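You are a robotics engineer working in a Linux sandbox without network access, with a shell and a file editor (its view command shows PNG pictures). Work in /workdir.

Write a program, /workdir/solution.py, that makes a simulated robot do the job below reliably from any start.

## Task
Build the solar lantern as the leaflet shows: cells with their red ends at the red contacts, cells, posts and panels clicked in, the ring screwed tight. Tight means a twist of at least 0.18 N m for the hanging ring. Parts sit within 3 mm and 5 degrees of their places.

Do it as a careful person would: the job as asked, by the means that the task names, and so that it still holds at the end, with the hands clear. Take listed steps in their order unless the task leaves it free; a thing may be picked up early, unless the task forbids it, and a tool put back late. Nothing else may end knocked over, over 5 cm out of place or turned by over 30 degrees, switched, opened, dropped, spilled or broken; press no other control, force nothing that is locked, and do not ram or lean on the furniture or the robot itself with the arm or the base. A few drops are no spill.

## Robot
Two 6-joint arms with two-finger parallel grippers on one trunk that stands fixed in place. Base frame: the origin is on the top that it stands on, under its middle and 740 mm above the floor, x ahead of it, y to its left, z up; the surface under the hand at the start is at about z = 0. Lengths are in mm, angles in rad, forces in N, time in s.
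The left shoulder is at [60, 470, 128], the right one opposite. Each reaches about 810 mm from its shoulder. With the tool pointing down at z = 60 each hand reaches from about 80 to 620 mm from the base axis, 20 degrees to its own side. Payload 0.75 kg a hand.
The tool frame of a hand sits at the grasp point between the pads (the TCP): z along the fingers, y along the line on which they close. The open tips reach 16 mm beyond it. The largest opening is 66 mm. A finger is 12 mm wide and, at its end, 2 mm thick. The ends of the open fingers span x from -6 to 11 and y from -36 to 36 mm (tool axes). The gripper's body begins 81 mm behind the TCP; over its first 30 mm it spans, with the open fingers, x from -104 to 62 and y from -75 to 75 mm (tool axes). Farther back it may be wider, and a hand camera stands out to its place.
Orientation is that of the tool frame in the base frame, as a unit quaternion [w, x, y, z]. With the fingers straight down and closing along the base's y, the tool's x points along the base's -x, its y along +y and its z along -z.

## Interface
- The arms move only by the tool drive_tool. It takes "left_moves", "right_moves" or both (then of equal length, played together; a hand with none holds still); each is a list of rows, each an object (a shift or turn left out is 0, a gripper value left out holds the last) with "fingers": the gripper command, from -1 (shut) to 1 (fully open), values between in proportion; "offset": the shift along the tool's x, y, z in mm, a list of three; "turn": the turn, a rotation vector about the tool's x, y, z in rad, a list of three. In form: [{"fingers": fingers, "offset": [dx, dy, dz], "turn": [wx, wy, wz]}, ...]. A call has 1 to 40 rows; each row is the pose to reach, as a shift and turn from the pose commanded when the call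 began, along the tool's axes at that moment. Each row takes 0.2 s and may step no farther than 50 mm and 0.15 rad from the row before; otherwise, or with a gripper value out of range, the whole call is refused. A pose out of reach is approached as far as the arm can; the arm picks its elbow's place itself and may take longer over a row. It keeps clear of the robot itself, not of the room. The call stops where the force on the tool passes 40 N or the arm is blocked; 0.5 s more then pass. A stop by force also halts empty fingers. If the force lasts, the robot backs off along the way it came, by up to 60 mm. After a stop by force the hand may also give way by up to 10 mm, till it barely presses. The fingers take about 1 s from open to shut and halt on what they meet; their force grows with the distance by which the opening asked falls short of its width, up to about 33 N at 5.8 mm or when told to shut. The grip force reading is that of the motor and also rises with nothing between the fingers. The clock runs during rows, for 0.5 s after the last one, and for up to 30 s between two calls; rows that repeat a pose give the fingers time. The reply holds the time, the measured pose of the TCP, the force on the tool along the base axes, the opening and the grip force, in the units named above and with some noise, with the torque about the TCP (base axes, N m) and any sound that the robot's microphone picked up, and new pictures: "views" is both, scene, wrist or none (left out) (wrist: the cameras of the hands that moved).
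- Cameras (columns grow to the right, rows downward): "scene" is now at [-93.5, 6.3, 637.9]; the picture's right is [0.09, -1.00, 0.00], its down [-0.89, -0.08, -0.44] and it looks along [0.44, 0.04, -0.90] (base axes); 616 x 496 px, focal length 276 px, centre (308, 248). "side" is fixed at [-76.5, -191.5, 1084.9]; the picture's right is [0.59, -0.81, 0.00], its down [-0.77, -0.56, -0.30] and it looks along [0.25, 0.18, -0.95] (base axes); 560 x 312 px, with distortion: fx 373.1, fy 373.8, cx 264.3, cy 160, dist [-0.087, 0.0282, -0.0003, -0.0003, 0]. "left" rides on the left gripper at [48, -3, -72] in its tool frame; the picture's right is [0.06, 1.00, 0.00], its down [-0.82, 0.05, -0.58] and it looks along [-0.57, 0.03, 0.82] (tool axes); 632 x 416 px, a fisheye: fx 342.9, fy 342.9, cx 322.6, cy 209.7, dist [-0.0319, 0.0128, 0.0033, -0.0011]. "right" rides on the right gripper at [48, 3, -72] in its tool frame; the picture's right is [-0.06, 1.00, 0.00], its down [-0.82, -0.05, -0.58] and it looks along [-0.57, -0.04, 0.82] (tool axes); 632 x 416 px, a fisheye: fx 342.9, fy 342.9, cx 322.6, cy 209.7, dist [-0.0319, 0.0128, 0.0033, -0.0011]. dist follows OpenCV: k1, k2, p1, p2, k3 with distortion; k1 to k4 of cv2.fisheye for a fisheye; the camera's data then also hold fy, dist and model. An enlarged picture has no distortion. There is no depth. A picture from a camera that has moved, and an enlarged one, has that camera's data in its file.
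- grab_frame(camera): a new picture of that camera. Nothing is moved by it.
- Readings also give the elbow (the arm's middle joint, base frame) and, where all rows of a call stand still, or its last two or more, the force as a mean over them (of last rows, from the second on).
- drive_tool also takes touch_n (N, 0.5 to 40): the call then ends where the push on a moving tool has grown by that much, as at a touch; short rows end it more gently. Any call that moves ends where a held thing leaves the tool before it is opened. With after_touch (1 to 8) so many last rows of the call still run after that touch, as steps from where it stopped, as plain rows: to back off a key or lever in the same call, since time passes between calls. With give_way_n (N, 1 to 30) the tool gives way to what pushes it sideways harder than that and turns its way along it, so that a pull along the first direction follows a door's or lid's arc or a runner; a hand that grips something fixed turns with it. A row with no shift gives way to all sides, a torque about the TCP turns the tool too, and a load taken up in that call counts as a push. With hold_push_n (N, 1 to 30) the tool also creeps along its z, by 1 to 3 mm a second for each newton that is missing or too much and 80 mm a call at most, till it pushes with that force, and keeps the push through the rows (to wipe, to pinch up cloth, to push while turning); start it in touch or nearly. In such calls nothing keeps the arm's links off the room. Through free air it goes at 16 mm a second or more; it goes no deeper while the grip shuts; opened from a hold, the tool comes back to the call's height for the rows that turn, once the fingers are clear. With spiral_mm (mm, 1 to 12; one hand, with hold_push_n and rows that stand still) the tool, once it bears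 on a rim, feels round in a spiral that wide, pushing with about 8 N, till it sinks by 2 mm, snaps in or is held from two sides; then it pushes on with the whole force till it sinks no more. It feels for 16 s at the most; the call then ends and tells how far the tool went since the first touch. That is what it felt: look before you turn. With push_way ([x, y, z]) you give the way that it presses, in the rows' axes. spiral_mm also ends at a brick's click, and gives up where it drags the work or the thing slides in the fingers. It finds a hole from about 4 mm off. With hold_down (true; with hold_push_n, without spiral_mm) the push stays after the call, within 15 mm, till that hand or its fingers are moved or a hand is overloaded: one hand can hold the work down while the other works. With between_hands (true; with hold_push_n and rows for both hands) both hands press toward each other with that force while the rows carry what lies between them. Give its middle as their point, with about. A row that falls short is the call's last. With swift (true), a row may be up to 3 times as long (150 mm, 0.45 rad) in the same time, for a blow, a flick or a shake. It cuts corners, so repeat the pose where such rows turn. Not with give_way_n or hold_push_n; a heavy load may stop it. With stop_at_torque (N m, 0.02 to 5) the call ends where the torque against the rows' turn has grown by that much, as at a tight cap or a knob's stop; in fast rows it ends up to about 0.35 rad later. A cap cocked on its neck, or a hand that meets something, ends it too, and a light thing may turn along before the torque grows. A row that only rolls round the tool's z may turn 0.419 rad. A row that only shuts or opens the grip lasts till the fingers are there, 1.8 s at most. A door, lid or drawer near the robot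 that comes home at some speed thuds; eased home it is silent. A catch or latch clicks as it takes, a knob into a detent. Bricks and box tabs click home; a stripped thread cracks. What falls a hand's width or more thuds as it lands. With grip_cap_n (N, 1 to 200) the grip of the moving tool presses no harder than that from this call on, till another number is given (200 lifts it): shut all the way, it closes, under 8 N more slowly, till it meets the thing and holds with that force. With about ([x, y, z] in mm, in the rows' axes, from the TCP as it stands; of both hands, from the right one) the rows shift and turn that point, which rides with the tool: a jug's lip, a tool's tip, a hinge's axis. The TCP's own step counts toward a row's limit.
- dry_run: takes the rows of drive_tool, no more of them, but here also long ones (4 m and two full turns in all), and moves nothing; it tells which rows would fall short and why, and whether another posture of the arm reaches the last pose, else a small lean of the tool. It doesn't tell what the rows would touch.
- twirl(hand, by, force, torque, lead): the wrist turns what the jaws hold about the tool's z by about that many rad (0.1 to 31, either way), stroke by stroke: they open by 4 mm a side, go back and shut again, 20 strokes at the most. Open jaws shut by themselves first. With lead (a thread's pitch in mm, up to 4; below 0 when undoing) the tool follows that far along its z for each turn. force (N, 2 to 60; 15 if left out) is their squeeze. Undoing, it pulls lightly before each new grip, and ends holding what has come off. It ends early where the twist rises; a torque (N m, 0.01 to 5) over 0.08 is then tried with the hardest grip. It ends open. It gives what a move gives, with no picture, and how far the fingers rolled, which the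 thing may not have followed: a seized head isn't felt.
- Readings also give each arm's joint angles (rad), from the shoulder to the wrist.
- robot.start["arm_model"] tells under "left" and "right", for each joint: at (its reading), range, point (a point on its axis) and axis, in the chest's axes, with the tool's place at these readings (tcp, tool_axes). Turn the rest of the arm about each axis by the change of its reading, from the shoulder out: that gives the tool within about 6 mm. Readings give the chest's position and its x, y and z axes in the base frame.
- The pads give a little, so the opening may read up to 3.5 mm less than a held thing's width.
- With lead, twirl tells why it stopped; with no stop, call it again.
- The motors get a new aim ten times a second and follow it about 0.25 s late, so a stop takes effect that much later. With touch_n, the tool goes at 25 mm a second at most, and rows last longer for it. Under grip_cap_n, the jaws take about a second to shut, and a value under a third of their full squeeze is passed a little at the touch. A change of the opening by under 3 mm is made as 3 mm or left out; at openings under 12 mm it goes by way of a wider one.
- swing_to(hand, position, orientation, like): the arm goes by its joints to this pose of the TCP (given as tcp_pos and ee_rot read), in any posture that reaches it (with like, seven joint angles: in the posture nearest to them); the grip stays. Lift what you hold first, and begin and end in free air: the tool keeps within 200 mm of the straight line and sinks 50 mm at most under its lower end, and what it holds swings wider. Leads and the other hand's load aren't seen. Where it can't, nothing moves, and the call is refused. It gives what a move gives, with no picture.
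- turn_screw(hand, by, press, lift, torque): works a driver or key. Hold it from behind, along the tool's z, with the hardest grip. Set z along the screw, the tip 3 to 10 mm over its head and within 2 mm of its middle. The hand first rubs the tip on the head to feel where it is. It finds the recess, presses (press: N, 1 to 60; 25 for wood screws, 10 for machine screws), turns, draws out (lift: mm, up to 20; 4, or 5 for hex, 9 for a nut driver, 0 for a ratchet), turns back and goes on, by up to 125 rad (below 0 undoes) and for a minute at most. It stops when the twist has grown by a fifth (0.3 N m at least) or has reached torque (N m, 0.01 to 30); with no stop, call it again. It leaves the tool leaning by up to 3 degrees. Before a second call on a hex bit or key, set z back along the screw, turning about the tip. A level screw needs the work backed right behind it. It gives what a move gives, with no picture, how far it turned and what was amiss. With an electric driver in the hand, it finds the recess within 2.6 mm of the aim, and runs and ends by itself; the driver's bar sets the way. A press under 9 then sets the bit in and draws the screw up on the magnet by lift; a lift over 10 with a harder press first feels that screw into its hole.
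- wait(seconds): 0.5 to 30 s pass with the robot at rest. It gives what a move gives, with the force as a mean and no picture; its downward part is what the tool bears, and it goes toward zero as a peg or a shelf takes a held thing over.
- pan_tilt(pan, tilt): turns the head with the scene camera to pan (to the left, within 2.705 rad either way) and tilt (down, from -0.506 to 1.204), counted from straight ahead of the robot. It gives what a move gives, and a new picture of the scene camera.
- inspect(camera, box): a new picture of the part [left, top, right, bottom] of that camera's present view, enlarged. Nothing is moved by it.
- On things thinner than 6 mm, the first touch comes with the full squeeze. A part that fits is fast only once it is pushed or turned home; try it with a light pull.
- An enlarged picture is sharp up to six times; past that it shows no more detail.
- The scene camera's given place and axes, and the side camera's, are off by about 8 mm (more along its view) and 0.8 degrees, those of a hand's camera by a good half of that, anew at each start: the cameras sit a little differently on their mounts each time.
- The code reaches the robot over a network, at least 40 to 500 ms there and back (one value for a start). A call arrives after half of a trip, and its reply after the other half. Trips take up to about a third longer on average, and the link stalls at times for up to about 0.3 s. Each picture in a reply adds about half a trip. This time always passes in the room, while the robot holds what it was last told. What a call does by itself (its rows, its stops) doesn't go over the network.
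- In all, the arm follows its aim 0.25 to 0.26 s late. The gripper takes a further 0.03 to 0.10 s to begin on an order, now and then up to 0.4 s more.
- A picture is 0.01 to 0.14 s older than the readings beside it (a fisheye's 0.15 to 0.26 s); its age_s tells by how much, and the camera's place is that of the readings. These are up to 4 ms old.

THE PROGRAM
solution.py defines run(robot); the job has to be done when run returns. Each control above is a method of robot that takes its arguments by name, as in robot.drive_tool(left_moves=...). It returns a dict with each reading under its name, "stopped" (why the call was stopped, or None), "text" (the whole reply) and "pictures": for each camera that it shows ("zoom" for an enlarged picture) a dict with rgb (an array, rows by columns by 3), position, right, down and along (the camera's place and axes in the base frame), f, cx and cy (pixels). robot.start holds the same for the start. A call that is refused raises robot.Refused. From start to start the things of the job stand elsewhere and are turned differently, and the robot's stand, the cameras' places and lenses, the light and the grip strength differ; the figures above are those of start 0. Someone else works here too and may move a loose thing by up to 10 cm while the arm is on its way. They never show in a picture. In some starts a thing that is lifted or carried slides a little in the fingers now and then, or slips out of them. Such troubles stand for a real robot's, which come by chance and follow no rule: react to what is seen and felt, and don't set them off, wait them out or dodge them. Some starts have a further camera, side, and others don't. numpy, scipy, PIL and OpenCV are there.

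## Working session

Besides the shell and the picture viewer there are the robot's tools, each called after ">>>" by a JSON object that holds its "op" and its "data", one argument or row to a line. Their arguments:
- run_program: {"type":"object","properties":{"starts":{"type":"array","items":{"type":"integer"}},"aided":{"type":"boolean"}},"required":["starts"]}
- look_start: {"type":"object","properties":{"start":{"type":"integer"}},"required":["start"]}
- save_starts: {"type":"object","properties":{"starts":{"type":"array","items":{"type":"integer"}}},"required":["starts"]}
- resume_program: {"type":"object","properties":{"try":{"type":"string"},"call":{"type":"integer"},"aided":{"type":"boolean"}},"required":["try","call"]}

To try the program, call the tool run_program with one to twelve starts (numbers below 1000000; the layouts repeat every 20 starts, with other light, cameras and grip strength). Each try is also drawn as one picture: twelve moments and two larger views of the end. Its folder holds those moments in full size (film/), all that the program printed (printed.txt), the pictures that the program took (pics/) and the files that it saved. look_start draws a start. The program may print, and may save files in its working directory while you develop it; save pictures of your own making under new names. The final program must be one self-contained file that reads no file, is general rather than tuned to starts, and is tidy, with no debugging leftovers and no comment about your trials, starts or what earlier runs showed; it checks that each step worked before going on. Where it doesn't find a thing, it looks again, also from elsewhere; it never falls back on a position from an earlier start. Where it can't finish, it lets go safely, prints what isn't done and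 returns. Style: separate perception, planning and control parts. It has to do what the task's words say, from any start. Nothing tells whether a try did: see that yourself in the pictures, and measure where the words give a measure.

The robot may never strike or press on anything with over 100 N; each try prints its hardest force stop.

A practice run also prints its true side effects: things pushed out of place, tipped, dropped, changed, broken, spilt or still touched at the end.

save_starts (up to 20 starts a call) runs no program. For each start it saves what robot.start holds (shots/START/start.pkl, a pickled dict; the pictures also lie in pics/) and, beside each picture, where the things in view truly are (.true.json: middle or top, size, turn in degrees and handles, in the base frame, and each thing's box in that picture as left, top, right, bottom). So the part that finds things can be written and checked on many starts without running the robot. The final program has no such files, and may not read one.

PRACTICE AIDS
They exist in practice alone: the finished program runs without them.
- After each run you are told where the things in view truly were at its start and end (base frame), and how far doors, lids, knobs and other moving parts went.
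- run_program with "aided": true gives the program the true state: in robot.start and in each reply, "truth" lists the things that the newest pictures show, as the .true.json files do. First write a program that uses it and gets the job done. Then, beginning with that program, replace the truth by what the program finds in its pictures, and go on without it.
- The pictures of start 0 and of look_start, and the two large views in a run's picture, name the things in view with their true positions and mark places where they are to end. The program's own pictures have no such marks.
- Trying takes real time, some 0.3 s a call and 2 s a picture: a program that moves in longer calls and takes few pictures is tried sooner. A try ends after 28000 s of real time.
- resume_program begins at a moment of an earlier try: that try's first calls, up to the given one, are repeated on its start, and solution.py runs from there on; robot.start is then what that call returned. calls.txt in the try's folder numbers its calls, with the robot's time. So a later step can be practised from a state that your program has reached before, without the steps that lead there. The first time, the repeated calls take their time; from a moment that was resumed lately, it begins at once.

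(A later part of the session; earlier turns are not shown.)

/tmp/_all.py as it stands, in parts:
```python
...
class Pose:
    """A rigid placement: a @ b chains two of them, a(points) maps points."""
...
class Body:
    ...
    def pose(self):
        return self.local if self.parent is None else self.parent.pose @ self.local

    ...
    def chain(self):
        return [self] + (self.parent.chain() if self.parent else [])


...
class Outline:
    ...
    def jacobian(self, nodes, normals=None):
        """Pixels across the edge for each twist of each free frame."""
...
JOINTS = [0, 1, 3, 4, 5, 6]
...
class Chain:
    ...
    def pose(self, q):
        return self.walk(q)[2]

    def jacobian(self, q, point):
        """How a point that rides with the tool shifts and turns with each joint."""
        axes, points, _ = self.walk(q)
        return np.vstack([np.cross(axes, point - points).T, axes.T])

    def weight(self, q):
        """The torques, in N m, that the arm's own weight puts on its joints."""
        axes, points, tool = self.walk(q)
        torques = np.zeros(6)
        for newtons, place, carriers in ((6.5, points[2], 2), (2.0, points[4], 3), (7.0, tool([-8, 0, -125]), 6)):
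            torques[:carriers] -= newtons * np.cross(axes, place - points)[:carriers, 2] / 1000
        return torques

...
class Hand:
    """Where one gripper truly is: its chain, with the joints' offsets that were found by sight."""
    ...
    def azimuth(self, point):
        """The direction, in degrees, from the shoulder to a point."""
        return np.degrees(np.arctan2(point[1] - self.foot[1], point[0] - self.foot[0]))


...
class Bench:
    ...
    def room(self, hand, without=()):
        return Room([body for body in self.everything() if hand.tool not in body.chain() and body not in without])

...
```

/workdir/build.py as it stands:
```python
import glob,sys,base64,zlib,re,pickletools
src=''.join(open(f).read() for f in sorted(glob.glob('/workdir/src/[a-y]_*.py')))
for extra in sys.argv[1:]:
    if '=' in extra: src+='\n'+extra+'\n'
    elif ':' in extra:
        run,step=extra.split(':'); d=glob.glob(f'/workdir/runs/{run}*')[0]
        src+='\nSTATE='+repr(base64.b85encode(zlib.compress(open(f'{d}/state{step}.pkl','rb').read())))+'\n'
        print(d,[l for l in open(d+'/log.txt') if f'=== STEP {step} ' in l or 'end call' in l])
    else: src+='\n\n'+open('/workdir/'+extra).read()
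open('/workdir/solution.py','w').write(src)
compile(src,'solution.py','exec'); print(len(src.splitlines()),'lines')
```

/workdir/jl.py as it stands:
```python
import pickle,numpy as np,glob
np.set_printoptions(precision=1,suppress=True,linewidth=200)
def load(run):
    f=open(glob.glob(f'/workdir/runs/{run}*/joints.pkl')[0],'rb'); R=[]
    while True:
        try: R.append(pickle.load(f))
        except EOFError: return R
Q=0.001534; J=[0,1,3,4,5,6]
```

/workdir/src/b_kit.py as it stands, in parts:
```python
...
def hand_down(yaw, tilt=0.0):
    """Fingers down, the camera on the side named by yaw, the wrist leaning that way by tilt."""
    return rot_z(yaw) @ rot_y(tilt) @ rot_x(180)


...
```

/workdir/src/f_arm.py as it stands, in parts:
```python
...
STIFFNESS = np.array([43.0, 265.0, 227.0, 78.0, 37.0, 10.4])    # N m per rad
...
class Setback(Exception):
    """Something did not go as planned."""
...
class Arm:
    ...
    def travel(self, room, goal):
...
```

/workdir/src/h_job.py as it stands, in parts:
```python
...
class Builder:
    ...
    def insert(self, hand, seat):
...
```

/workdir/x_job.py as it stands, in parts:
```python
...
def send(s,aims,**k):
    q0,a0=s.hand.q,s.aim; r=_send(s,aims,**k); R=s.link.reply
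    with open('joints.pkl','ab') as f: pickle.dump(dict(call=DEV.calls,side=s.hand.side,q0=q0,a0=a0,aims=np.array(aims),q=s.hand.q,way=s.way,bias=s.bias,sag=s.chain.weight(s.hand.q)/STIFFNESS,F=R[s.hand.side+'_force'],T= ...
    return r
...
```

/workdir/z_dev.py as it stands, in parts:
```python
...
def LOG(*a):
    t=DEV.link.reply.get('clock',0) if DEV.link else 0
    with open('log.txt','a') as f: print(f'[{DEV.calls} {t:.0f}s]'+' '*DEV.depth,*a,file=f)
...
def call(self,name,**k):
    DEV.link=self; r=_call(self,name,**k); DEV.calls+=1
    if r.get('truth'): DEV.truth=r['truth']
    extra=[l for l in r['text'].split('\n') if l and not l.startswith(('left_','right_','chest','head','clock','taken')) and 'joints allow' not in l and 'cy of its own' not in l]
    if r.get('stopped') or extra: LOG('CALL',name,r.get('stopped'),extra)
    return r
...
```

```bash
cd /workdir && cat > t_j.py <<'EOF'
exec(open('/workdir/dev.py').read()); exec(open('/workdir/jl.py').read())
S=pickle.load(open('shots/6/start.pkl','rb')); H={s:Hand(s,S) for s in('left','right')}
R=load('014'); R=R[-63:]
a0=R[0]['aims'][-1]
for r in R:
    c=H[r['side']].chain; q=np.round(np.array(r['raw'])[J]/Q)*Q
    tau=c.jacobian(q,c.pose(q).p).T@np.r_[np.array(r['F'])/1000,r['T']]
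    est=q-tau/STIFFNESS-c.weight(q)/STIFFNESS
    print((r['aims'][-1]-a0)/Q,'q',(q-a0)/Q,'est-aim',(est-r['aims'][-1])/Q)
EOF
python3 t_j.py | sed 's/  */ /g; s/\. / /g'
```

```text
[0 0 0 0 0 0.] q [-1.2 12.1 7.6 -1.6 3.7 -2.6] est-aim [ 0.2 -0.5 -1 0.9 -2.7 3.7]
[0 0 0 0 2 0.] q [-1.2 12.1 7.6 1.4 0.7 -3.6] est-aim [-2.8 -0.7 0.1 2.5 -1.3 -3.3]
[0 0 0 0 4 0.] q [-1.2 10.1 6.6 -1.6 6.7 -2.6] est-aim [ 1.2 -2.7 -4.1 0.8 -7.9 -0.4]
[0 0 0 0 6 0.] q [-1.2 10.1 6.6 -1.6 6.7 -1.6] est-aim [ 0.9 -2.3 -1.9 0.6 -4.4 1.5]
[0 0 0 0 8 0.] q [-1.2 10.1 6.6 -1.6 6.7 -1.6] est-aim [ 0.7 -2.1 -1.2 0.2 -4.4 1.8]
[ 0 0 0 0 10 0.] q [-1.2 10.1 6.6 -4.6 11.7 -0.6] est-aim [-1.5 -2.2 -3.8 -2.2 -9.1 4.3]
[ 0 0 0 0 12 0.] q [-1.2 10.1 6.6 -4.6 11.7 -0.6] est-aim [ 4.8 -2.7 0.7 -2.7 6.7 0.8]
[0 0 0 0 0 0.] q [-1.2 10.1 6.6 -4.6 4.7 0.4] est-aim [-6.1 -2.8 -3.5 -2.7 -6.6 6.6]
[ 0 0 0 0 -2 0.] q [-1.2 10.1 6.6 -3.6 -2.3 0.4] est-aim [ 4.4 -1.1 1.1 -1.6 2.9 4.1]
[ 0 0 0 0 -4 0.] q [-1.2 10.1 6.6 -0.6 -2.3 -0.6] est-aim [-1.1 -1.9 -1.4 0.2 -1.5 -3.8]
[ 0 0 0 0 -6 0.] q [-1.2 10.1 6.6 -3.6 -2.3 -0.6] est-aim [ 4.2 -2.3 -1.4 -1.7 -0.1 0.5]
[ 0 0 0 0 -8 0.] q [-1.2 10.1 5.6 -3.6 -2.3 -0.6] est-aim [-2.2 -2.7 -3.8 -2.3 -3.8 -0.5]
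[0 0 0 0 0 0.] q [-1.2 10.1 5.6 -1.6 0.7 -0.6] est-aim [ 7.1 -3.4 -3.2 1.1 -0.7 0.6]
[0 0 0 2 0 0.] q [-1.2 10.1 5.6 -3.6 0.7 -0.6] est-aim [ 7.6 -2.2 -2.3 -2.9 -1.2 2 ]
[0 0 0 4 0 0.] q [-1.2 10.1 5.6 -3.6 0.7 2.4] est-aim [ 1.6 -1 -0.5 -5.1 -0.5 12.7]
[0 0 0 6 0 0.] q [-0.2 10.1 5.6 -3.6 0.7 2.4] est-aim [-1.1 -0.6 -0.8 -8.4 -2.5 7 ]
[0 0 0 8 0 0.] q [-0.2 10.1 5.6 -3.6 0.7 2.4] est-aim [ 5.2 -1.6 -1.7 -8.7 -2.5 10.2]
[ 0 0 0 10 0 0.] q [-0.2 10.1 5.6 7.4 2.7 4.4] est-aim [-2.5 -1 -3 -1.7 -5.9 2 ]
[0 0 0 0 0 0.] q [-0.2 10.1 5.6 -4.6 2.7 2.4] est-aim [ 2.7 -2 -2.4 -2.7 -1.9 4.8]
[ 0 0 0 -2 0 0.] q [-0.2 10.1 5.6 -4.6 2.7 2.4] est-aim [ 2.4 -2.6 -3 -0.6 -2.5 5 ]
[ 0 0 0 -4 0 0.] q [-0.2 10.1 5.6 -5.6 0.7 2.4] est-aim [ 1.4 -1.5 -1.2 -1.1 -2 -1.2]
[ 0 0 0 -6 0 0.] q [-0.2 10.1 5.6 -5.6 0.7 2.4] est-aim [ 4 -1.1 -0.4 0.7 0.1 -3.6]
[ 0 0 0 -8 0 0.] q [-0.2 10.1 5.6 -9.6 0.7 2.4] est-aim [-1.8 -2 -4.1 -1.6 -9 -5.8]
[0 0 0 0 0 0.] q [-0.2 10.1 5.6 -3.6 0.7 1.4] est-aim [ 0.9 -1.5 0 -3 3.5 -1.2]
[0 0 0 0 0 2.] q [-0.2 10.1 5.6 2.4 0.7 -1.6] est-aim [-4 0.1 0 2 -2.2 -7.6]
[0 0 0 0 0 4.] q [-0.2 10.1 5.6 2.4 0.7 -1.6] est-aim [-6.8 -0.2 -0.7 2.1 -3.1 -6.8]
[0 0 0 0 0 6.] q [-0.2 10.1 5.6 -0.6 3.7 2.4] est-aim [ 5.9 -1.1 -2.8 1.8 -1.4 -2.2]
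[0 0 0 0 0 8.] q [-0.2 10.1 5.6 1.4 2.7 2.4] est-aim [-1.5 -0.8 -1 2.8 -1.1 -1 ]
[0 0 0 0 0 0.] q [-0.2 10.1 5.6 -3.6 0.7 5.4] est-aim [-2.9 -1.3 -1.9 -3 -3.5 3.9]
[ 0 0 0 0 0 -2.] q [-0.2 10.1 5.6 -0.6 -1.3 -2.6] est-aim [ 1.8 -0.7 1.3 -0.7 3.9 -5.1]
[ 0 0 0 0 0 -4.] q [-0.2 10.1 5.6 -0.6 -1.3 -2.6] est-aim [-0.3 -0.8 0.7 -0.5 2.2 -2.2]
[ 0 0 0 0 0 -6.] q [-0.2 10.1 5.6 0.4 -1.3 -2.6] est-aim [-2.7 -0.7 0.1 0.2 -0.8 0.6]
[0 0 0 0 0 0.] q [-0.2 10.1 5.6 0.4 -1.3 -2.6] est-aim [ 2.3 0.2 0.5 0.6 -0.2 -6.7]
[2 0 0 0 0 0.] q [-0.2 10.1 6.6 -0.6 -1.3 -2.6] est-aim [ 1.7 -0.6 0.7 0.4 0.1 -3.2]
[4 0 0 0 0 0.] q [ 0.8 10.1 6.6 -0.6 -1.3 -1.6] est-aim [ 0.5 -0.8 1.4 0.4 2.3 -0.2]
[6 0 0 0 0 0.] q [ 3.8 10.1 6.6 -1.6 -1.3 0.4] est-aim [ 0.6 -1.2 2.5 -1.1 5.4 1 ]
[0 0 0 0 0 0.] q [ 3.8 10.1 6.6 -3.6 2.7 2.4] est-aim [-6.9 -0.9 0.1 -4.1 -0.8 4.4]
[-2 0 0 0 0 0.] q [-0.2 10.1 6.6 0.4 2.7 -0.6] est-aim [-9 -2.8 -3.3 0.6 -8.6 -1.7]
[-4 0 0 0 0 0.] q [-2.2 10.1 6.6 0.4 2.7 -2.6] est-aim [-1.4 -1.7 -2.4 1.6 -5.3 -3.7]
[-6 0 0 0 0 0.] q [-3.2 10.1 5.6 -0.6 2.7 -2.6] est-aim [-0.6 -1.6 -4.7 0.8 -9.4 -0.5]
[0 0 0 0 0 0.] q [-3.2 10.1 5.6 3.4 0.7 -3.6] est-aim [-5.7 0.1 0.1 3.4 -0.5 -5.4]
[ 0 -6 0 0 0 0.] q [-3.2 10.1 6.6 -0.6 0.7 -0.6] est-aim [6 3 0 1.6 4.8 0.3]
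[ 0 -9 0 0 0 0.] q [-2.2 8.1 6.6 -0.6 0.7 0.4] est-aim [ 4 4 2 0.6 10 -0.8]
[ 0 -12 0 0 0 0.] q [-2.2 7.1 5.6 -1.6 4.7 0.4] est-aim [ 7.1 5.1 -2.8 1.2 5.8 2.5]
[ 0 -15 0 0 0 0.] q [-2.2 1.1 5.6 -1.6 0.7 -0.6] est-aim [ 3.5 2.4 0.6 -0.5 9.4 -0.8]
[ 0 -18 0 0 0 0.] q [-2.2 1.1 5.6 -4.6 0.7 1.4] est-aim [ 3 4.4 -1.6 -2.8 6.7 3.6]
[ 0 -21 0 0 0 0.] q [-1.2 -2.9 5.6 0.4 0.7 1.4] est-aim [ 3.2 5.3 2.1 0.9 12.6 -0.4]
[0 0 0 0 0 0.] q [-1.2 4.1 5.6 -3.6 2.7 2.4] est-aim [ 2.5 -5.5 -2.3 -1.8 -5.3 3.6]
[0 3 0 0 0 0.] q [-1.2 4.1 6.6 -1.6 -2.3 2.4] est-aim [-3.8 -6.2 2.8 -2.1 -3.6 0.9]
[0 6 0 0 0 0.] q [-1.2 10.1 6.6 1.4 0.7 -3.6] est-aim [ 0.3 -6.1 -1.7 3.3 -7.2 -1.1]
[0 9 0 0 0 0.] q [-1.2 12.1 6.6 -1.6 0.7 -2.6] est-aim [ -4.7 -6.9 -2.4 -0.2 -13 0.9]
[ 0 12 0 0 0 0.] q [-1.2 15.1 6.6 -0.6 0.7 -1.6] est-aim [ -6.6 -6.6 -4 0.7 -18.5 -1.4]
[0 0 0 0 0 0.] q [-1.2 16.1 6.6 1.4 0.7 -2.6] est-aim [ 2.9 4.2 3.6 1.2 11.7 -7 ]
[ 0 0 -3 0 0 0.] q [-1.2 15.1 6.6 1.4 0.7 -2.6] est-aim [-0.8 0.3 -0.5 2.8 -4.1 -4.4]
[ 0 0 -6 0 0 0.] q [-1.2 15.1 4.6 -0.6 4.7 -2.6] est-aim [-3 -0.2 -1.8 1.5 -7.1 -3.3]
[ 0 0 -9 0 0 0.] q [-1.2 15.1 3.6 -3.6 0.7 1.4] est-aim [ 7 0.7 4.1 -0.9 -1.1 3.3]
[ 0 0 -12 0 0 0.] q [-1.2 15.1 1.6 1.4 0.7 -0.6] est-aim [ 0.7 0.8 4.7 3 -3.7 -2.6]
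[0 0 0 0 0 0.] q [-1.2 15.1 4.6 0.4 2.7 -0.6] est-aim [ 6.1 2.7 0.6 1.5 12.6 -0.7]
[0 0 3 0 0 0.] q [-1.2 14.1 7.6 1.4 -2.3 -1.6] est-aim [-7.8 3.1 0.8 0.4 5.6 -4.1]
[0 0 6 0 0 0.] q [-1.2 14.1 7.6 1.4 0.7 -1.6] est-aim [ 6.3 2.4 -2 2.1 13.1 -3.8]
[0 0 9 0 0 0.] q [-1.2 14.1 9.6 2.4 -1.3 -1.6] est-aim [ 5.4 2.6 0.3 3 18.8 0.4]
[ 0 0 12 0 0 0.] q [-1.2 13.1 12.6 4.4 -5.3 -2.6] est-aim [ 3.5 4.1 3.3 3.6 20.5 -2.8]
[0 0 0 0 0 0.] q [-0.2 13.1 9.6 -4.6 -1.3 5.4] est-aim [ -6.7 -0.6 -1.1 -3.3 -11.9 6.4]
```

```bash
cd /workdir && cat > x_t.py <<'EOF'
def install(job,kind,seat):
    b=job.bench; h=b.link.hands[0]; s=b.arms[h]; Q=0.001534
    p=np.array([200,110,120.]); s.travel(b.room(h),Pose(p,hand_down(h.azimuth(p)+180+30)))
    raw=lambda: np.round(np.array(s.link.reply['left_joint angles'])[JOINTS]/Q).astype(int)
    mid=h.q-s.chain.weight(h.q)/STIFFNESS; s.send([mid]*2); r0=raw(); LOG(h.q)
    for j in (5,4,3,0,1):
        out=[]
        for k in list(range(0,30))+list(range(30,-1,-1)):
            s.send([mid+np.eye(6)[j]*k*Q]); out.append(raw()-r0)
        for i,row in enumerate(np.array(out).T): LOG(f'j{j} q{i}',' '.join(map(str,row)))
    raise Setback('test')
Builder.install=install
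EOF
python3 build.py z_dev.py x_job.py x_t.py STOP=15 012_start6:0
```

```text
/workdir/runs/012_start6 ['[89 179s] === STEP 0 call 89 real 106\n', '[159 310s] end call 159 real 168\n']
1773 lines
```

>>> {"op": "resume_program", "data": {
  "try": "012_start6",
  "call": 89
}}

```text
start 6: the program ran to its end; ended at 529 s after 307 calls; force stops 0; side effects: none; picture: runs/015_start6/film.png
truly, at the start (base frame, mm): lantern base middle [217.0, 59.0, 80.0], turned -81.0 degrees; lantern deck middle [105.0, -210.0, 22.0], turned -90.0 degrees; led column middle [255.0, -330.0, 36.0], turned -90.0 degrees; mirror cone middle [195.0, -330.0, 15.0], turned -90.0 degrees; wide frosted pane middle [204.0, 338.0, 50.0], turned -90.0 degrees; narrow frosted pane middle [203.0, 228.0, 50.0], turned -90.0 degrees; wide frosted pane middle [264.0, 338.0, 50.0], turned -90.0 degrees; narrow frosted pane middle [263.0, 228.0, 50.0], turned -90.0 degrees; lantern roof middle [230.0, -210.0, 20.0], turned -90.0 degrees; red seal middle [130.0, -330.0, 12.0], turned -90.0 degrees; lantern cell middle [42.0, 338.0, 20.0], turned -90.0 degrees; lantern cell middle [42.0, 228.0, 20.0], turned -90.0 degrees; corner post middle [122.0, 358.0, 55.0], turned -90.0 degrees; corner post middle [122.0, 308.0, 55.0], turned -90.0 degrees; corner post middle [122.0, 258.0, 55.0], turned -90.0 degrees; corner post middle [122.0, 208.0, 55.0], turned -90.0 degrees
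truly, at the end (base frame, mm): lantern base middle [217.0, 59.0, 80.0], turned -81.0 degrees; lantern deck middle [105.0, -210.0, 22.0], turned -90.0 degrees; led column middle [255.0, -330.0, 36.0], turned -90.0 degrees; mirror cone middle [195.0, -330.0, 15.0], turned -90.0 degrees; wide frosted pane middle [204.0, 338.0, 50.0], turned -90.0 degrees; narrow frosted pane middle [203.0, 228.0, 50.0], turned -90.0 degrees; wide frosted pane middle [264.0, 338.0, 50.0], turned -90.0 degrees; narrow frosted pane middle [263.0, 228.0, 50.0], turned -90.0 degrees; lantern roof middle [230.0, -210.0, 20.0], turned -90.0 degrees; red seal middle [130.0, -330.0, 12.0], turned -90.0 degrees; lantern cell middle [42.0, 338.0, 20.0], turned -90.0 degrees; lantern cell middle [42.0, 228.0, 20.0], turned -90.0 degrees; corner post middle [122.0, 358.0, 55.0], turned -90.0 degrees; corner post middle [122.0, 308.0, 55.0], turned -90.0 degrees; corner post middle [122.0, 258.0, 55.0], turned -90.0 degrees; corner post middle [122.0, 208.0, 55.0], turned -90.0 degrees
step 0 test
```

```bash
cd /workdir && tail -33 runs/015_start6/log.txt | sed 's/^\[[0-9 s]*\] *//'
```

```text
< travel Room (200.0,110.0,120.0 y141.2 l180.0)  miss [0.18 0.41 0.98][ 0.04  0.13 -0.26] F[-1.1  6.3 -0.2] w65.9
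[ 1.2   0.14  1.76 -0.03  1.28  0.53]
j5 q0 0 0 0 0 0 0 0 0 0 0 0 0 0 0 0 0 0 0 0 0 0 0 0 0 0 0 0 0 0 0 0 0 0 0 0 0 0 0 0 0 0 0 0 0 0 0 0 0 0 0 0 0 0 0 0 0 0 0 0 0 1
j5 q1 0 0 0 0 0 0 0 0 -1 -1 -1 -1 -1 -1 -1 -1 -1 -1 -1 -1 -1 -1 -1 -1 -1 -2 -2 -2 -2 -2 -2 -2 -2 -2 -2 -2 -2 -2 -2 -2 -2 -2 -2 -2 -2 -2 -2 -2 -2 -2 -2 -2 -2 -2 -2 -2 -2 -2 -2 -2 -2
j5 q2 0 0 0 0 0 0 0 0 0 0 0 0 0 0 0 0 0 0 0 0 0 0 0 0 0 0 0 0 0 0 0 0 0 0 0 0 0 0 0 0 0 0 -2 -2 -2 -2 -2 -2 -2 -2 -2 -2 0 0 0 0 0 0 0 0 0
j5 q3 0 0 0 0 0 0 0 0 0 0 0 0 0 0 0 0 0 0 0 0 0 0 0 0 0 0 0 0 0 0 -1 -1 -1 -1 -1 -1 -1 -1 -1 -1 -1 -1 -1 -1 -3 -3 -3 -3 -3 -3 -3 -3 -3 -3 -3 -3 -3 -3 -3 -3 -3
j5 q4 0 0 0 0 0 0 0 0 0 0 0 0 0 0 -1 -1 -1 -1 -1 -1 -1 -1 -1 -1 -1 -1 -1 -1 -1 -1 1 0 0 0 0 -2 -2 0 0 0 0 0 0 -1 0 1 1 -1 -1 -2 -4 -2 -2 -2 -2 -2 -1 -1 -1 -1 -1
j5 q5 0 0 0 0 1 1 1 1 1 1 1 1 9 9 9 9 9 9 12 12 16 16 16 16 16 16 20 20 20 20 31 31 31 31 31 29 27 27 26 26 26 26 26 18 18 18 18 15 15 15 15 15 15 15 15 9 8 8 8 8 8
j4 q0 1 1 1 1 1 1 1 1 1 1 1 1 1 0 0 0 0 0 0 0 0 0 0 0 0 0 0 0 0 -1 -1 -1 -1 -1 -1 -1 -1 -1 -1 -1 -1 -1 -1 -1 -1 -1 -1 -1 -1 -1 -1 -1 -1 -1 -1 -1 -1 -1 -1 0 0
j4 q1 -2 -2 -3 -3 -2 -3 -3 -3 -3 -3 -3 -3 -3 -3 -3 -3 -3 -3 -3 -3 -3 -3 -3 -3 -3 -3 -3 -5 -5 -5 -5 -5 -5 -5 -5 -5 -5 -5 -5 -5 -5 -5 -5 -5 -5 -5 -5 -5 -5 -5 -5 -5 -5 -5 -5 -5 -5 -5 -5 -5 -5
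j4 q2 0 0 0 0 0 0 0 0 0 0 0 0 0 1 1 1 1 1 1 1 1 1 1 1 1 1 1 2 2 2 2 2 2 2 2 2 2 2 2 2 2 2 2 2 2 1 1 1 1 1 1 1 1 0 0 0 0 0 0 0 0
j4 q3 -3 -3 -3 0 0 0 0 0 -3 -3 -3 -3 0 0 0 0 0 -3 -3 -3 -3 0 0 0 0 0 0 0 0 2 1 1 1 0 0 0 0 0 0 1 1 1 1 1 1 1 1 1 1 1 1 1 1 1 1 -3 -3 -3 -3 -3 -3
j4 q4 -1 -1 -1 1 1 1 1 1 7 7 7 7 9 9 9 10 10 17 17 17 17 22 22 22 20 20 20 22 22 25 25 25 25 25 25 26 22 22 22 20 20 20 20 17 17 17 14 14 14 13 11 11 9 9 9 3 3 3 3 3 1
j4 q5 8 8 8 3 3 3 3 3 3 3 3 3 1 1 1 1 1 0 1 1 1 1 1 0 0 0 0 0 0 -2 -2 -2 -2 -2 -2 -2 -2 -2 -2 -2 -2 -2 -2 -2 -2 -2 -2 -2 -2 -2 -2 -2 -2 -2 -2 -1 -1 -1 -1 0 0
j3 q0 0 0 0 0 0 1 1 1 1 1 1 1 1 1 1 1 1 1 1 1 1 1 1 1 1 1 1 1 1 1 1 1 1 1 1 1 1 1 1 1 1 1 1 1 1 1 1 1 1 1 1 1 1 1 1 1 1 1 1 1 1
j3 q1 -5 -5 -3 -3 -3 -3 -3 -3 -3 -3 -3 -3 -3 -3 -3 -2 -2 -2 -2 -2 -2 -2 -2 -2 -2 -2 -2 -2 -1 -1 -1 -1 -1 -1 -1 -1 -1 -1 -1 -1 -1 -1 -1 -1 -1 -1 -1 -1 -1 -1 -1 -1 -1 -1 -1 -1 -1 -1 -1 -1 -1
j3 q2 0 -2 -2 -2 -2 -2 -2 -2 -2 -2 -2 -3 -3 -3 -3 -3 -3 -3 -3 -3 -4 -4 -4 -4 -4 -4 -4 -4 -5 -5 -5 -5 -5 -5 -6 -6 -6 -5 -5 -5 -5 -5 -5 -5 -5 -5 -5 -5 -5 -5 -5 -5 -4 -4 -4 -4 -4 -4 -4 -4 -4
j3 q3 -3 -3 -3 -3 -3 0 0 6 5 5 5 8 8 8 12 11 11 15 15 15 15 15 15 19 19 19 23 23 23 23 23 23 23 23 23 23 22 22 22 22 22 16 16 16 16 16 16 10 10 10 10 10 5 5 5 5 5 5 5 -1 -1
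j3 q4 1 1 0 -1 -1 0 0 -1 0 0 0 1 1 1 -2 -2 -2 -1 -1 1 1 1 1 -1 -1 -1 0 0 0 0 0 0 0 0 0 0 0 0 0 0 0 0 0 0 0 0 0 0 0 0 0 0 -1 -1 -1 -1 -1 -1 -1 -1 -1
j3 q5 0 0 0 0 0 0 0 0 0 0 0 0 0 0 0 0 0 0 0 3 3 3 3 3 3 3 3 3 3 3 3 3 3 3 3 3 3 3 3 3 3 3 3 3 3 3 3 3 3 3 3 3 3 3 3 3 3 -1 -1 -1 -1
j0 q0 1 1 1 1 2 2 3 5 5 8 8 8 9 9 13 15 15 16 17 18 19 20 20 22 22 22 22 24 25 26 28 28 28 28 28 28 28 27 25 25 24 24 22 22 22 20 20 18 17 17 13 13 13 11 11 9 9 9 7 5 5
j0 q1 -1 -1 -1 -1 -1 -1 -1 -1 -1 -1 -1 -1 -1 -2 -2 -2 -2 -2 -2 -2 -2 -2 -2 -2 -2 -2 -2 -2 -2 -2 -2 -2 -2 -2 -2 -2 -2 -2 -2 -2 -2 -2 -2 -2 -2 -2 -2 -2 -2 -2 -2 -2 -2 -2 -2 -2 -2 -2 -2 -2 -2
j0 q2 -3 -3 -3 -3 -3 -3 -3 -3 -3 -3 -3 -2 -2 -2 -2 0 0 0 0 0 0 0 0 0 0 0 0 0 0 0 0 -2 -2 -2 -2 -2 -2 -2 -2 -2 -2 0 0 0 0 0 0 0 0 0 0 0 0 0 0 0 0 0 -2 -2 -2
j0 q3 -1 -1 -3 -3 -3 -3 -3 -3 -3 -3 -3 -3 -3 -3 -3 -3 -3 -3 -3 -3 -3 -5 -5 -5 0 -1 -1 -3 -3 -3 -3 -3 -3 -3 -3 -3 -3 -3 -3 -3 -3 -3 -3 -3 -3 -3 -3 -5 -5 -5 -1 -1 -3 -3 -3 -3 -3 -3 -3 -3 -3
j0 q4 -1 -1 -1 -1 0 0 0 0 0 0 0 -4 -4 -4 -4 -2 -2 -2 -1 -1 -1 -1 -1 -1 -2 0 0 0 0 0 0 0 0 0 1 1 1 -4 -4 -4 -4 -4 -4 -2 -2 -2 -2 -1 -1 -1 -1 -4 -4 -4 -1 -1 -1 -1 -1 0 0
j0 q5 -1 -1 -1 1 1 1 1 1 1 3 3 3 3 3 3 3 3 3 3 3 3 3 3 3 -1 -1 -1 0 0 0 0 0 0 0 0 0 0 0 0 0 0 0 0 0 0 0 0 0 0 0 0 0 0 0 0 0 0 0 0 0 0
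j1 q0 5 5 5 5 5 5 2 2 2 2 2 2 1 1 1 1 1 1 1 1 1 0 0 0 0 0 0 0 0 0 0 0 0 0 0 0 0 0 0 0 0 0 0 0 0 0 0 0 0 0 0 0 0 0 0 0 0 0 0 0 0
j1 q1 -2 -2 -2 -2 -2 -2 1 1 1 3 3 3 4 4 4 7 7 8 8 12 12 14 15 15 16 16 19 19 19 19 23 23 24 24 24 24 24 24 23 23 23 23 23 23 22 21 21 21 19 18 18 13 13 13 13 13 12 10 6 6 4
j1 q2 -2 -2 -2 -2 -2 -2 -2 -2 -2 -2 -2 -2 -2 -2 -2 -2 -2 -2 0 0 0 0 0 0 0 0 0 0 0 0 0 0 0 0 0 0 0 0 0 -2 -2 -2 -2 -2 -2 -2 -2 -2 -2 -2 -2 -2 -2 -2 -2 -2 -2 -3 -3 -2 -2
j1 q3 -3 -3 -3 -3 -3 -3 -3 -3 -3 -3 -3 -3 -1 -1 -1 -1 -1 -1 -1 0 0 1 1 1 -3 -3 -1 -1 -1 -1 0 0 -1 -1 -1 -1 -1 -1 -1 -1 -1 1 1 1 -1 -1 -1 -1 -1 -1 -1 -1 -1 -1 -1 -1 -1 -1 -1 -1 -1
j1 q4 0 0 0 0 -2 -2 1 1 1 0 -1 -4 -4 -4 -4 -4 -4 -4 -4 -4 -4 -2 -2 -2 -2 -2 0 0 -1 -1 -1 -1 0 0 0 1 -1 -1 -1 1 1 0 0 0 -2 -2 -1 -1 1 2 2 -2 -2 -2 -2 0 1 3 -2 -4 -2
j1 q5 0 0 0 0 0 1 1 1 1 1 1 1 -1 -1 -1 -1 -1 -2 -2 -2 -2 -2 -2 -2 -2 -2 -2 -1 -1 -1 -1 -1 -1 -1 -1 -1 -1 -1 -1 -1 -1 -1 -2 -2 -2 -2 -2 -2 -2 -2 -2 -2 -2 -2 -2 -2 -2 -2 -2 -2 -2
end call 396 real 109
```

```bash
cd /workdir && cat > x_t.py <<'EOF'
def install(job,kind,seat):
    b=job.bench; h=b.link.hands[0]; s=b.arms[h]; Q=0.001534
    p=np.array([200,110,120.]); s.travel(b.room(h),Pose(p,hand_down(h.azimuth(p)+180+30)))
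    raw=lambda: np.round(np.array(s.link.reply['left_joint angles'])[JOINTS]/Q).astype(int)
    mid=h.q-s.chain.weight(h.q)/STIFFNESS; s.send([mid]*2); r0=raw(); LOG(h.q)
    def series(tag,aims,n=1,js=range(6)):
        out=[]
        for a in aims:
            if a is None: s.link.call('wait',seconds=.7)
            else: s.send([a]*n)
            out.append(raw()-r0)
        for i in js: LOG(f'{tag} q{i}',' '.join(map(str,np.array(out)[:,i])))
    E=np.eye(6)*Q
    series('same',[mid]*25)
    series('wait',[None]*12)
    series('alt5',[mid+E[5]*25*(k%2) for k in range(24)],1,(3,4,5))
    series('alt4',[mid+E[4]*20*(k%2) for k in range(24)],1,(3,4,5))
    series('alt4long',[mid+E[4]*20*(k%2) for k in range(16)],6,(3,4,5))
    series('up5',[mid+E[5]*(k if k%2 else -30) for k in range(60)],1,(5,))
    series('up4',[mid+E[4]*(k/2 if k%2 else -20) for k in range(60)],1,(4,))
    raise Setback('test')
Builder.install=install
EOF
python3 build.py z_dev.py x_job.py x_t.py STOP=15 012_start6:0
```

```text
/workdir/runs/012_start6 ['[89 179s] === STEP 0 call 89 real 106\n', '[159 310s] end call 159 real 168\n']
1783 lines
```

>>> {"op": "resume_program", "data": {
  "try": "012_start6",
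  "call": 89
}}

```text
start 6: the program ran to its end; ended at 459 s after 223 calls; force stops 0; side effects: none; picture: runs/016_start6/film.png
truly, at the start (base frame, mm): lantern base middle [217.0, 59.0, 80.0], turned -81.0 degrees; lantern deck middle [105.0, -210.0, 22.0], turned -90.0 degrees; led column middle [255.0, -330.0, 36.0], turned -90.0 degrees; mirror cone middle [195.0, -330.0, 15.0], turned -90.0 degrees; wide frosted pane middle [204.0, 338.0, 50.0], turned -90.0 degrees; narrow frosted pane middle [203.0, 228.0, 50.0], turned -90.0 degrees; wide frosted pane middle [264.0, 338.0, 50.0], turned -90.0 degrees; narrow frosted pane middle [263.0, 228.0, 50.0], turned -90.0 degrees; lantern roof middle [230.0, -210.0, 20.0], turned -90.0 degrees; red seal middle [130.0, -330.0, 12.0], turned -90.0 degrees; lantern cell middle [42.0, 338.0, 20.0], turned -90.0 degrees; lantern cell middle [42.0, 228.0, 20.0], turned -90.0 degrees; corner post middle [122.0, 358.0, 55.0], turned -90.0 degrees; corner post middle [122.0, 308.0, 55.0], turned -90.0 degrees; corner post middle [122.0, 258.0, 55.0], turned -90.0 degrees; corner post middle [122.0, 208.0, 55.0], turned -90.0 degrees
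truly, at the end (base frame, mm): lantern base middle [217.0, 59.0, 80.0], turned -81.0 degrees; lantern deck middle [105.0, -210.0, 22.0], turned -90.0 degrees; led column middle [255.0, -330.0, 36.0], turned -90.0 degrees; mirror cone middle [195.0, -330.0, 15.0], turned -90.0 degrees; wide frosted pane middle [204.0, 338.0, 50.0], turned -90.0 degrees; narrow frosted pane middle [203.0, 228.0, 50.0], turned -90.0 degrees; wide frosted pane middle [264.0, 338.0, 50.0], turned -90.0 degrees; narrow frosted pane middle [263.0, 228.0, 50.0], turned -90.0 degrees; lantern roof middle [230.0, -210.0, 20.0], turned -90.0 degrees; red seal middle [130.0, -330.0, 12.0], turned -90.0 degrees; lantern cell middle [42.0, 338.0, 20.0], turned -90.0 degrees; lantern cell middle [42.0, 228.0, 20.0], turned -90.0 degrees; corner post middle [122.0, 358.0, 55.0], turned -90.0 degrees; corner post middle [122.0, 308.0, 55.0], turned -90.0 degrees; corner post middle [122.0, 258.0, 55.0], turned -90.0 degrees; corner post middle [122.0, 208.0, 55.0], turned -90.0 degrees
step 0 test
```

```bash
cd /workdir && tail -24 runs/016_start6/log.txt | sed 's/^\[[0-9 s]*\] *//'
```

```text
same q0 0 0 0 0 0 0 0 0 0 0 0 0 0 0 0 0 0 0 0 0 0 0 0 0 0
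same q1 0 0 0 0 0 0 0 0 0 0 0 0 0 0 0 0 0 0 0 0 0 0 0 0 0
same q2 0 0 -2 -2 -2 -2 -2 -2 -2 -2 -2 -2 -3 -3 -3 -3 -3 -3 -3 -3 -3 -3 -3 -3 -3
same q3 0 0 0 0 0 0 0 0 0 0 0 0 0 0 0 0 0 0 0 0 0 0 0 0 0
same q4 0 0 0 0 0 0 0 0 0 0 0 0 0 0 0 0 0 0 0 0 0 0 0 0 0
same q5 0 0 0 0 0 0 0 0 0 0 0 0 0 0 0 0 0 0 0 0 0 0 0 0 0
wait q0 0 0 0 0 0 0 0 0 0 0 0 0
wait q1 0 0 0 0 0 0 0 0 0 0 0 0
wait q2 -3 -3 -3 -3 -3 -3 -3 -3 -3 -4 -4 -4
wait q3 0 0 0 0 0 0 0 0 0 0 0 0
wait q4 0 0 0 0 0 0 0 0 0 0 0 0
wait q5 0 0 0 0 0 0 0 0 0 0 0 0
alt5 q3 0 0 -1 -1 -3 -3 0 -1 -3 -1 -3 -3 -1 -3 -3 -1 -1 -1 -3 -3 -3 -3 -3 -3
alt5 q4 0 -3 -2 -2 -1 -1 0 -1 0 -2 -3 -2 -1 -1 -1 -2 0 -1 1 0 -2 0 1 -1
alt5 q5 0 19 5 19 10 25 4 22 5 17 7 22 4 23 6 21 6 22 6 19 5 19 7 21
alt4 q3 0 0 0 0 -1 -1 -1 -1 0 -1 -1 -1 -1 -1 -1 -1 -1 -1 -1 -3 -1 -3 -1 -1
alt4 q4 0 17 5 14 -1 18 3 17 5 18 3 17 5 18 3 14 -2 17 3 18 3 14 1 17
alt4 q5 5 2 2 2 2 2 2 2 2 2 2 2 2 2 2 2 2 2 2 2 2 2 2 2
alt4long q3 -1 -3 -3 -1 -1 -3 -1 -3 -3 -3 -1 0 0 -1 -1 -1
alt4long q4 -1 18 3 18 0 20 0 20 5 15 0 17 3 16 1 20
alt4long q5 2 2 2 2 2 2 2 2 2 2 2 2 2 2 2 2
up5 q5 -25 -2 -28 -2 -26 0 -21 4 -26 2 -25 6 -22 11 -26 11 -22 13 -26 14 -21 17 -27 19 -26 19 -28 19 -24 24 -24 28 -27 28 -26 28 -27 31 -22 33 -26 36 -28 37 -21 38 -26 43 -20 46 -27 45 -20 51 -21 51 -28 51 -28 53
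up4 q4 -17 -2 -18 -2 -17 1 -20 0 -18 0 -18 1 -18 3 -16 5 -15 6 -16 8 -16 8 -19 11 -19 12 -19 11 -16 14 -16 16 -14 11 -16 14 -18 17 -18 17 -14 20 -16 18 -19 20 -16 22 -16 20 -16 23 -17 24 -14 20 -18 26 -15 25
end call 312 real 83
```

```bash
cd /workdir && cat > x_t.py <<'EOF'
def install(job,kind,seat):
    b=job.bench; h=b.link.hands[0]; s=b.arms[h]; Q=0.001534
    p=np.array([200,110,120.]); s.travel(b.room(h),Pose(p,hand_down(h.azimuth(p)+180+30)))
    raw=lambda: np.round(np.array(s.link.reply['left_joint angles'])[JOINTS]/Q).astype(int)
    mid=h.q-s.chain.weight(h.q)/STIFFNESS; s.send([mid]*2); r0=raw(); LOG(h.q)
    def swing(a):
        pose=s.chain.pose(a); *xyz,w=Rotation.from_matrix(pose.R).as_quat().tolist()
        s.link.call("swing_to",hand='left',position=pose.p.tolist(),orientation=[w,*xyz],like=np.insert(a,2,0.).tolist()); s.aim=a
    def series(tag,aims,fn,js=range(6)):
        out=[]
        for a in aims: fn(a); out.append(raw()-r0)
        for i in js: LOG(f'{tag} q{i}',' '.join(map(str,np.array(out)[:,i])))
    E=np.eye(6)*Q
    series('swing alt4',[mid+E[4]*20*(k%2) for k in range(20)],swing)
    series('swing up4',[mid+E[4]*k for k in range(24)],swing,(3,4,5))
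    series('swing up1',[mid+E[1]*k for k in range(24)],swing,(1,2,3,4,5))
    series('touch alt4',[mid+E[4]*20*(k%2) for k in range(20)],lambda a:s.send([a]*2,touch_n=35),(3,4,5))
    series('swift alt4',[mid+E[4]*20*(k%2) for k in range(20)],lambda a:s.send([a]*2,swift=True),(3,4,5))
    series('ramp alt4',[mid+E[4]*20*(k%2) for k in range(20)],lambda a:s.send(list(np.linspace(s.aim,a,11)[1:])),(3,4,5))
    raise Setback('test')
Builder.install=install
EOF
python3 build.py z_dev.py x_job.py x_t.py STOP=15 012_start6:0
```

```text
/workdir/runs/012_start6 ['[89 179s] === STEP 0 call 89 real 106\n', '[159 310s] end call 159 real 168\n']
1782 lines
```

>>> {"op": "resume_program", "data": {
  "try": "012_start6",
  "call": 89
}}

```text
start 6: the program ran to its end; ended at 377 s after 130 calls; force stops 0; side effects: none; picture: runs/017_start6/film.png
truly, at the start (base frame, mm): lantern base middle [217.0, 59.0, 80.0], turned -81.0 degrees; lantern deck middle [105.0, -210.0, 22.0], turned -90.0 degrees; led column middle [255.0, -330.0, 36.0], turned -90.0 degrees; mirror cone middle [195.0, -330.0, 15.0], turned -90.0 degrees; wide frosted pane middle [204.0, 338.0, 50.0], turned -90.0 degrees; narrow frosted pane middle [203.0, 228.0, 50.0], turned -90.0 degrees; wide frosted pane middle [264.0, 338.0, 50.0], turned -90.0 degrees; narrow frosted pane middle [263.0, 228.0, 50.0], turned -90.0 degrees; lantern roof middle [230.0, -210.0, 20.0], turned -90.0 degrees; red seal middle [130.0, -330.0, 12.0], turned -90.0 degrees; lantern cell middle [42.0, 338.0, 20.0], turned -90.0 degrees; lantern cell middle [42.0, 228.0, 20.0], turned -90.0 degrees; corner post middle [122.0, 358.0, 55.0], turned -90.0 degrees; corner post middle [122.0,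 308.0, 55.0], turned -90.0 degrees; corner post middle [122.0, 258.0, 55.0], turned -90.0 degrees; corner post middle [122.0, 208.0, 55.0], turned -90.0 degrees
truly, at the end (base frame, mm): lantern base middle [217.0, 59.0, 80.0], turned -81.0 degrees; lantern deck middle [105.0, -210.0, 22.0], turned -90.0 degrees; led column middle [255.0, -330.0, 36.0], turned -90.0 degrees; mirror cone middle [195.0, -330.0, 15.0], turned -90.0 degrees; wide frosted pane middle [204.0, 338.0, 50.0], turned -90.0 degrees; narrow frosted pane middle [203.0, 228.0, 50.0], turned -90.0 degrees; wide frosted pane middle [264.0, 338.0, 50.0], turned -90.0 degrees; narrow frosted pane middle [263.0, 228.0, 50.0], turned -90.0 degrees; lantern roof middle [230.0, -210.0, 20.0], turned -90.0 degrees; red seal middle [130.0, -330.0, 12.0], turned -90.0 degrees; lantern cell middle [42.0, 338.0, 20.0], turned -90.0 degrees; lantern cell middle [42.0, 228.0, 20.0], turned -90.0 degrees; corner post middle [122.0, 358.0, 55.0], turned -90.0 degrees; corner post middle [122.0, 308.0, 55.0], turned -90.0 degrees; corner post middle [122.0, 258.0, 55.0], turned -90.0 degrees; corner post middle [122.0, 208.0, 55.0], turned -90.0 degrees
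step 0 test
```

```bash
cd /workdir && grep -v CALL runs/017_start6/log.txt | tail -26; grep CALL runs/017_start6/log.txt | cut -c1-200 | sort -k3 | uniq -f3 | head -5
```

```text
[90 186s] < travel Room (200.0,110.0,120.0 y141.2 l180.0)  miss [-0.64  0.02  0.06][ 0.15  0.1  -0.12] F[-1.6  7.6 -1.5] w65.9
[91 188s] [ 1.21  0.14  1.76 -0.03  1.28  0.54]
[111 211s] swing alt4 q0 0 0 0 0 0 0 0 0 0 0 0 0 0 0 0 0 0 0 0 0
[111 211s] swing alt4 q1 0 0 0 0 0 0 0 0 0 0 0 0 0 0 0 0 0 0 0 0
[111 211s] swing alt4 q2 0 0 0 0 -1 -1 -1 -1 -1 -1 -1 -1 -1 -1 -1 -1 -1 -1 -3 -3
[111 211s] swing alt4 q3 0 0 0 0 0 0 0 0 0 0 0 0 0 0 0 0 0 0 0 0
[111 211s] swing alt4 q4 0 15 3 19 1 17 4 17 3 15 3 15 3 15 3 17 3 17 4 18
[111 211s] swing alt4 q5 0 0 0 0 0 0 0 0 0 0 0 0 0 0 0 0 0 0 0 0
[135 238s] swing up4 q3 0 0 0 0 0 0 0 0 0 0 2 2 2 2 -2 -2 -2 -2 -2 2 0 0 0 0
[135 238s] swing up4 q4 4 3 3 3 3 3 4 4 4 4 6 8 8 8 15 15 15 15 15 17 17 17 17 17
[135 238s] swing up4 q5 0 0 0 0 0 0 0 0 0 0 0 0 0 0 0 0 0 0 0 0 0 0 0 0
[159 264s] swing up1 q1 -1 -1 -1 -1 -1 -1 0 1 1 1 1 4 4 4 10 10 10 10 12 12 12 15 15 18
[159 264s] swing up1 q2 -1 -1 -1 -1 -1 -1 -1 -1 -1 -1 -1 -1 -1 -1 -1 -1 -1 -1 -1 -1 -1 -1 -1 -1
[159 264s] swing up1 q3 0 0 0 0 0 0 0 2 2 2 2 2 2 2 2 2 2 2 2 2 2 0 0 0
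[159 264s] swing up1 q4 2 2 2 1 -1 -1 -3 -1 -1 -1 -3 -3 -3 -3 2 1 -1 -3 -1 -1 -1 -1 -1 0
[159 264s] swing up1 q5 0 0 0 0 0 0 0 0 0 0 0 0 0 0 0 0 0 0 0 0 0 0 0 0
[179 292s] touch alt4 q3 0 2 0 0 0 0 0 2 2 2 0 0 0 0 0 0 0 0 0 0
[179 292s] touch alt4 q4 0 18 -3 19 -1 18 3 17 3 21 2 20 0 17 -1 15 3 17 0 17
[179 292s] touch alt4 q5 0 0 1 1 1 1 1 1 1 1 1 1 0 1 1 1 1 1 1 1
[199 318s] swift alt4 q3 0 0 0 0 0 0 2 0 0 2 2 2 2 2 0 0 0 0 0 0
[199 318s] swift alt4 q4 0 15 4 19 3 19 1 17 6 20 0 18 2 17 4 18 2 19 6 19
[199 318s] swift alt4 q5 1 1 1 1 1 1 1 1 1 1 1 1 1 1 1 1 1 1 1 1
[219 377s] ramp alt4 q3 0 0 2 0 0 0 2 0 0 2 0 0 0 0 2 0 3 0 2 0
[219 377s] ramp alt4 q4 2 18 4 21 6 15 4 19 4 18 2 15 3 19 3 18 2 18 3 17
[219 377s] ramp alt4 q5 1 1 1 1 1 1 1 1 1 1 1 1 1 1 1 1 1 1 1 1
[219 377s] end call 219 real 62
```

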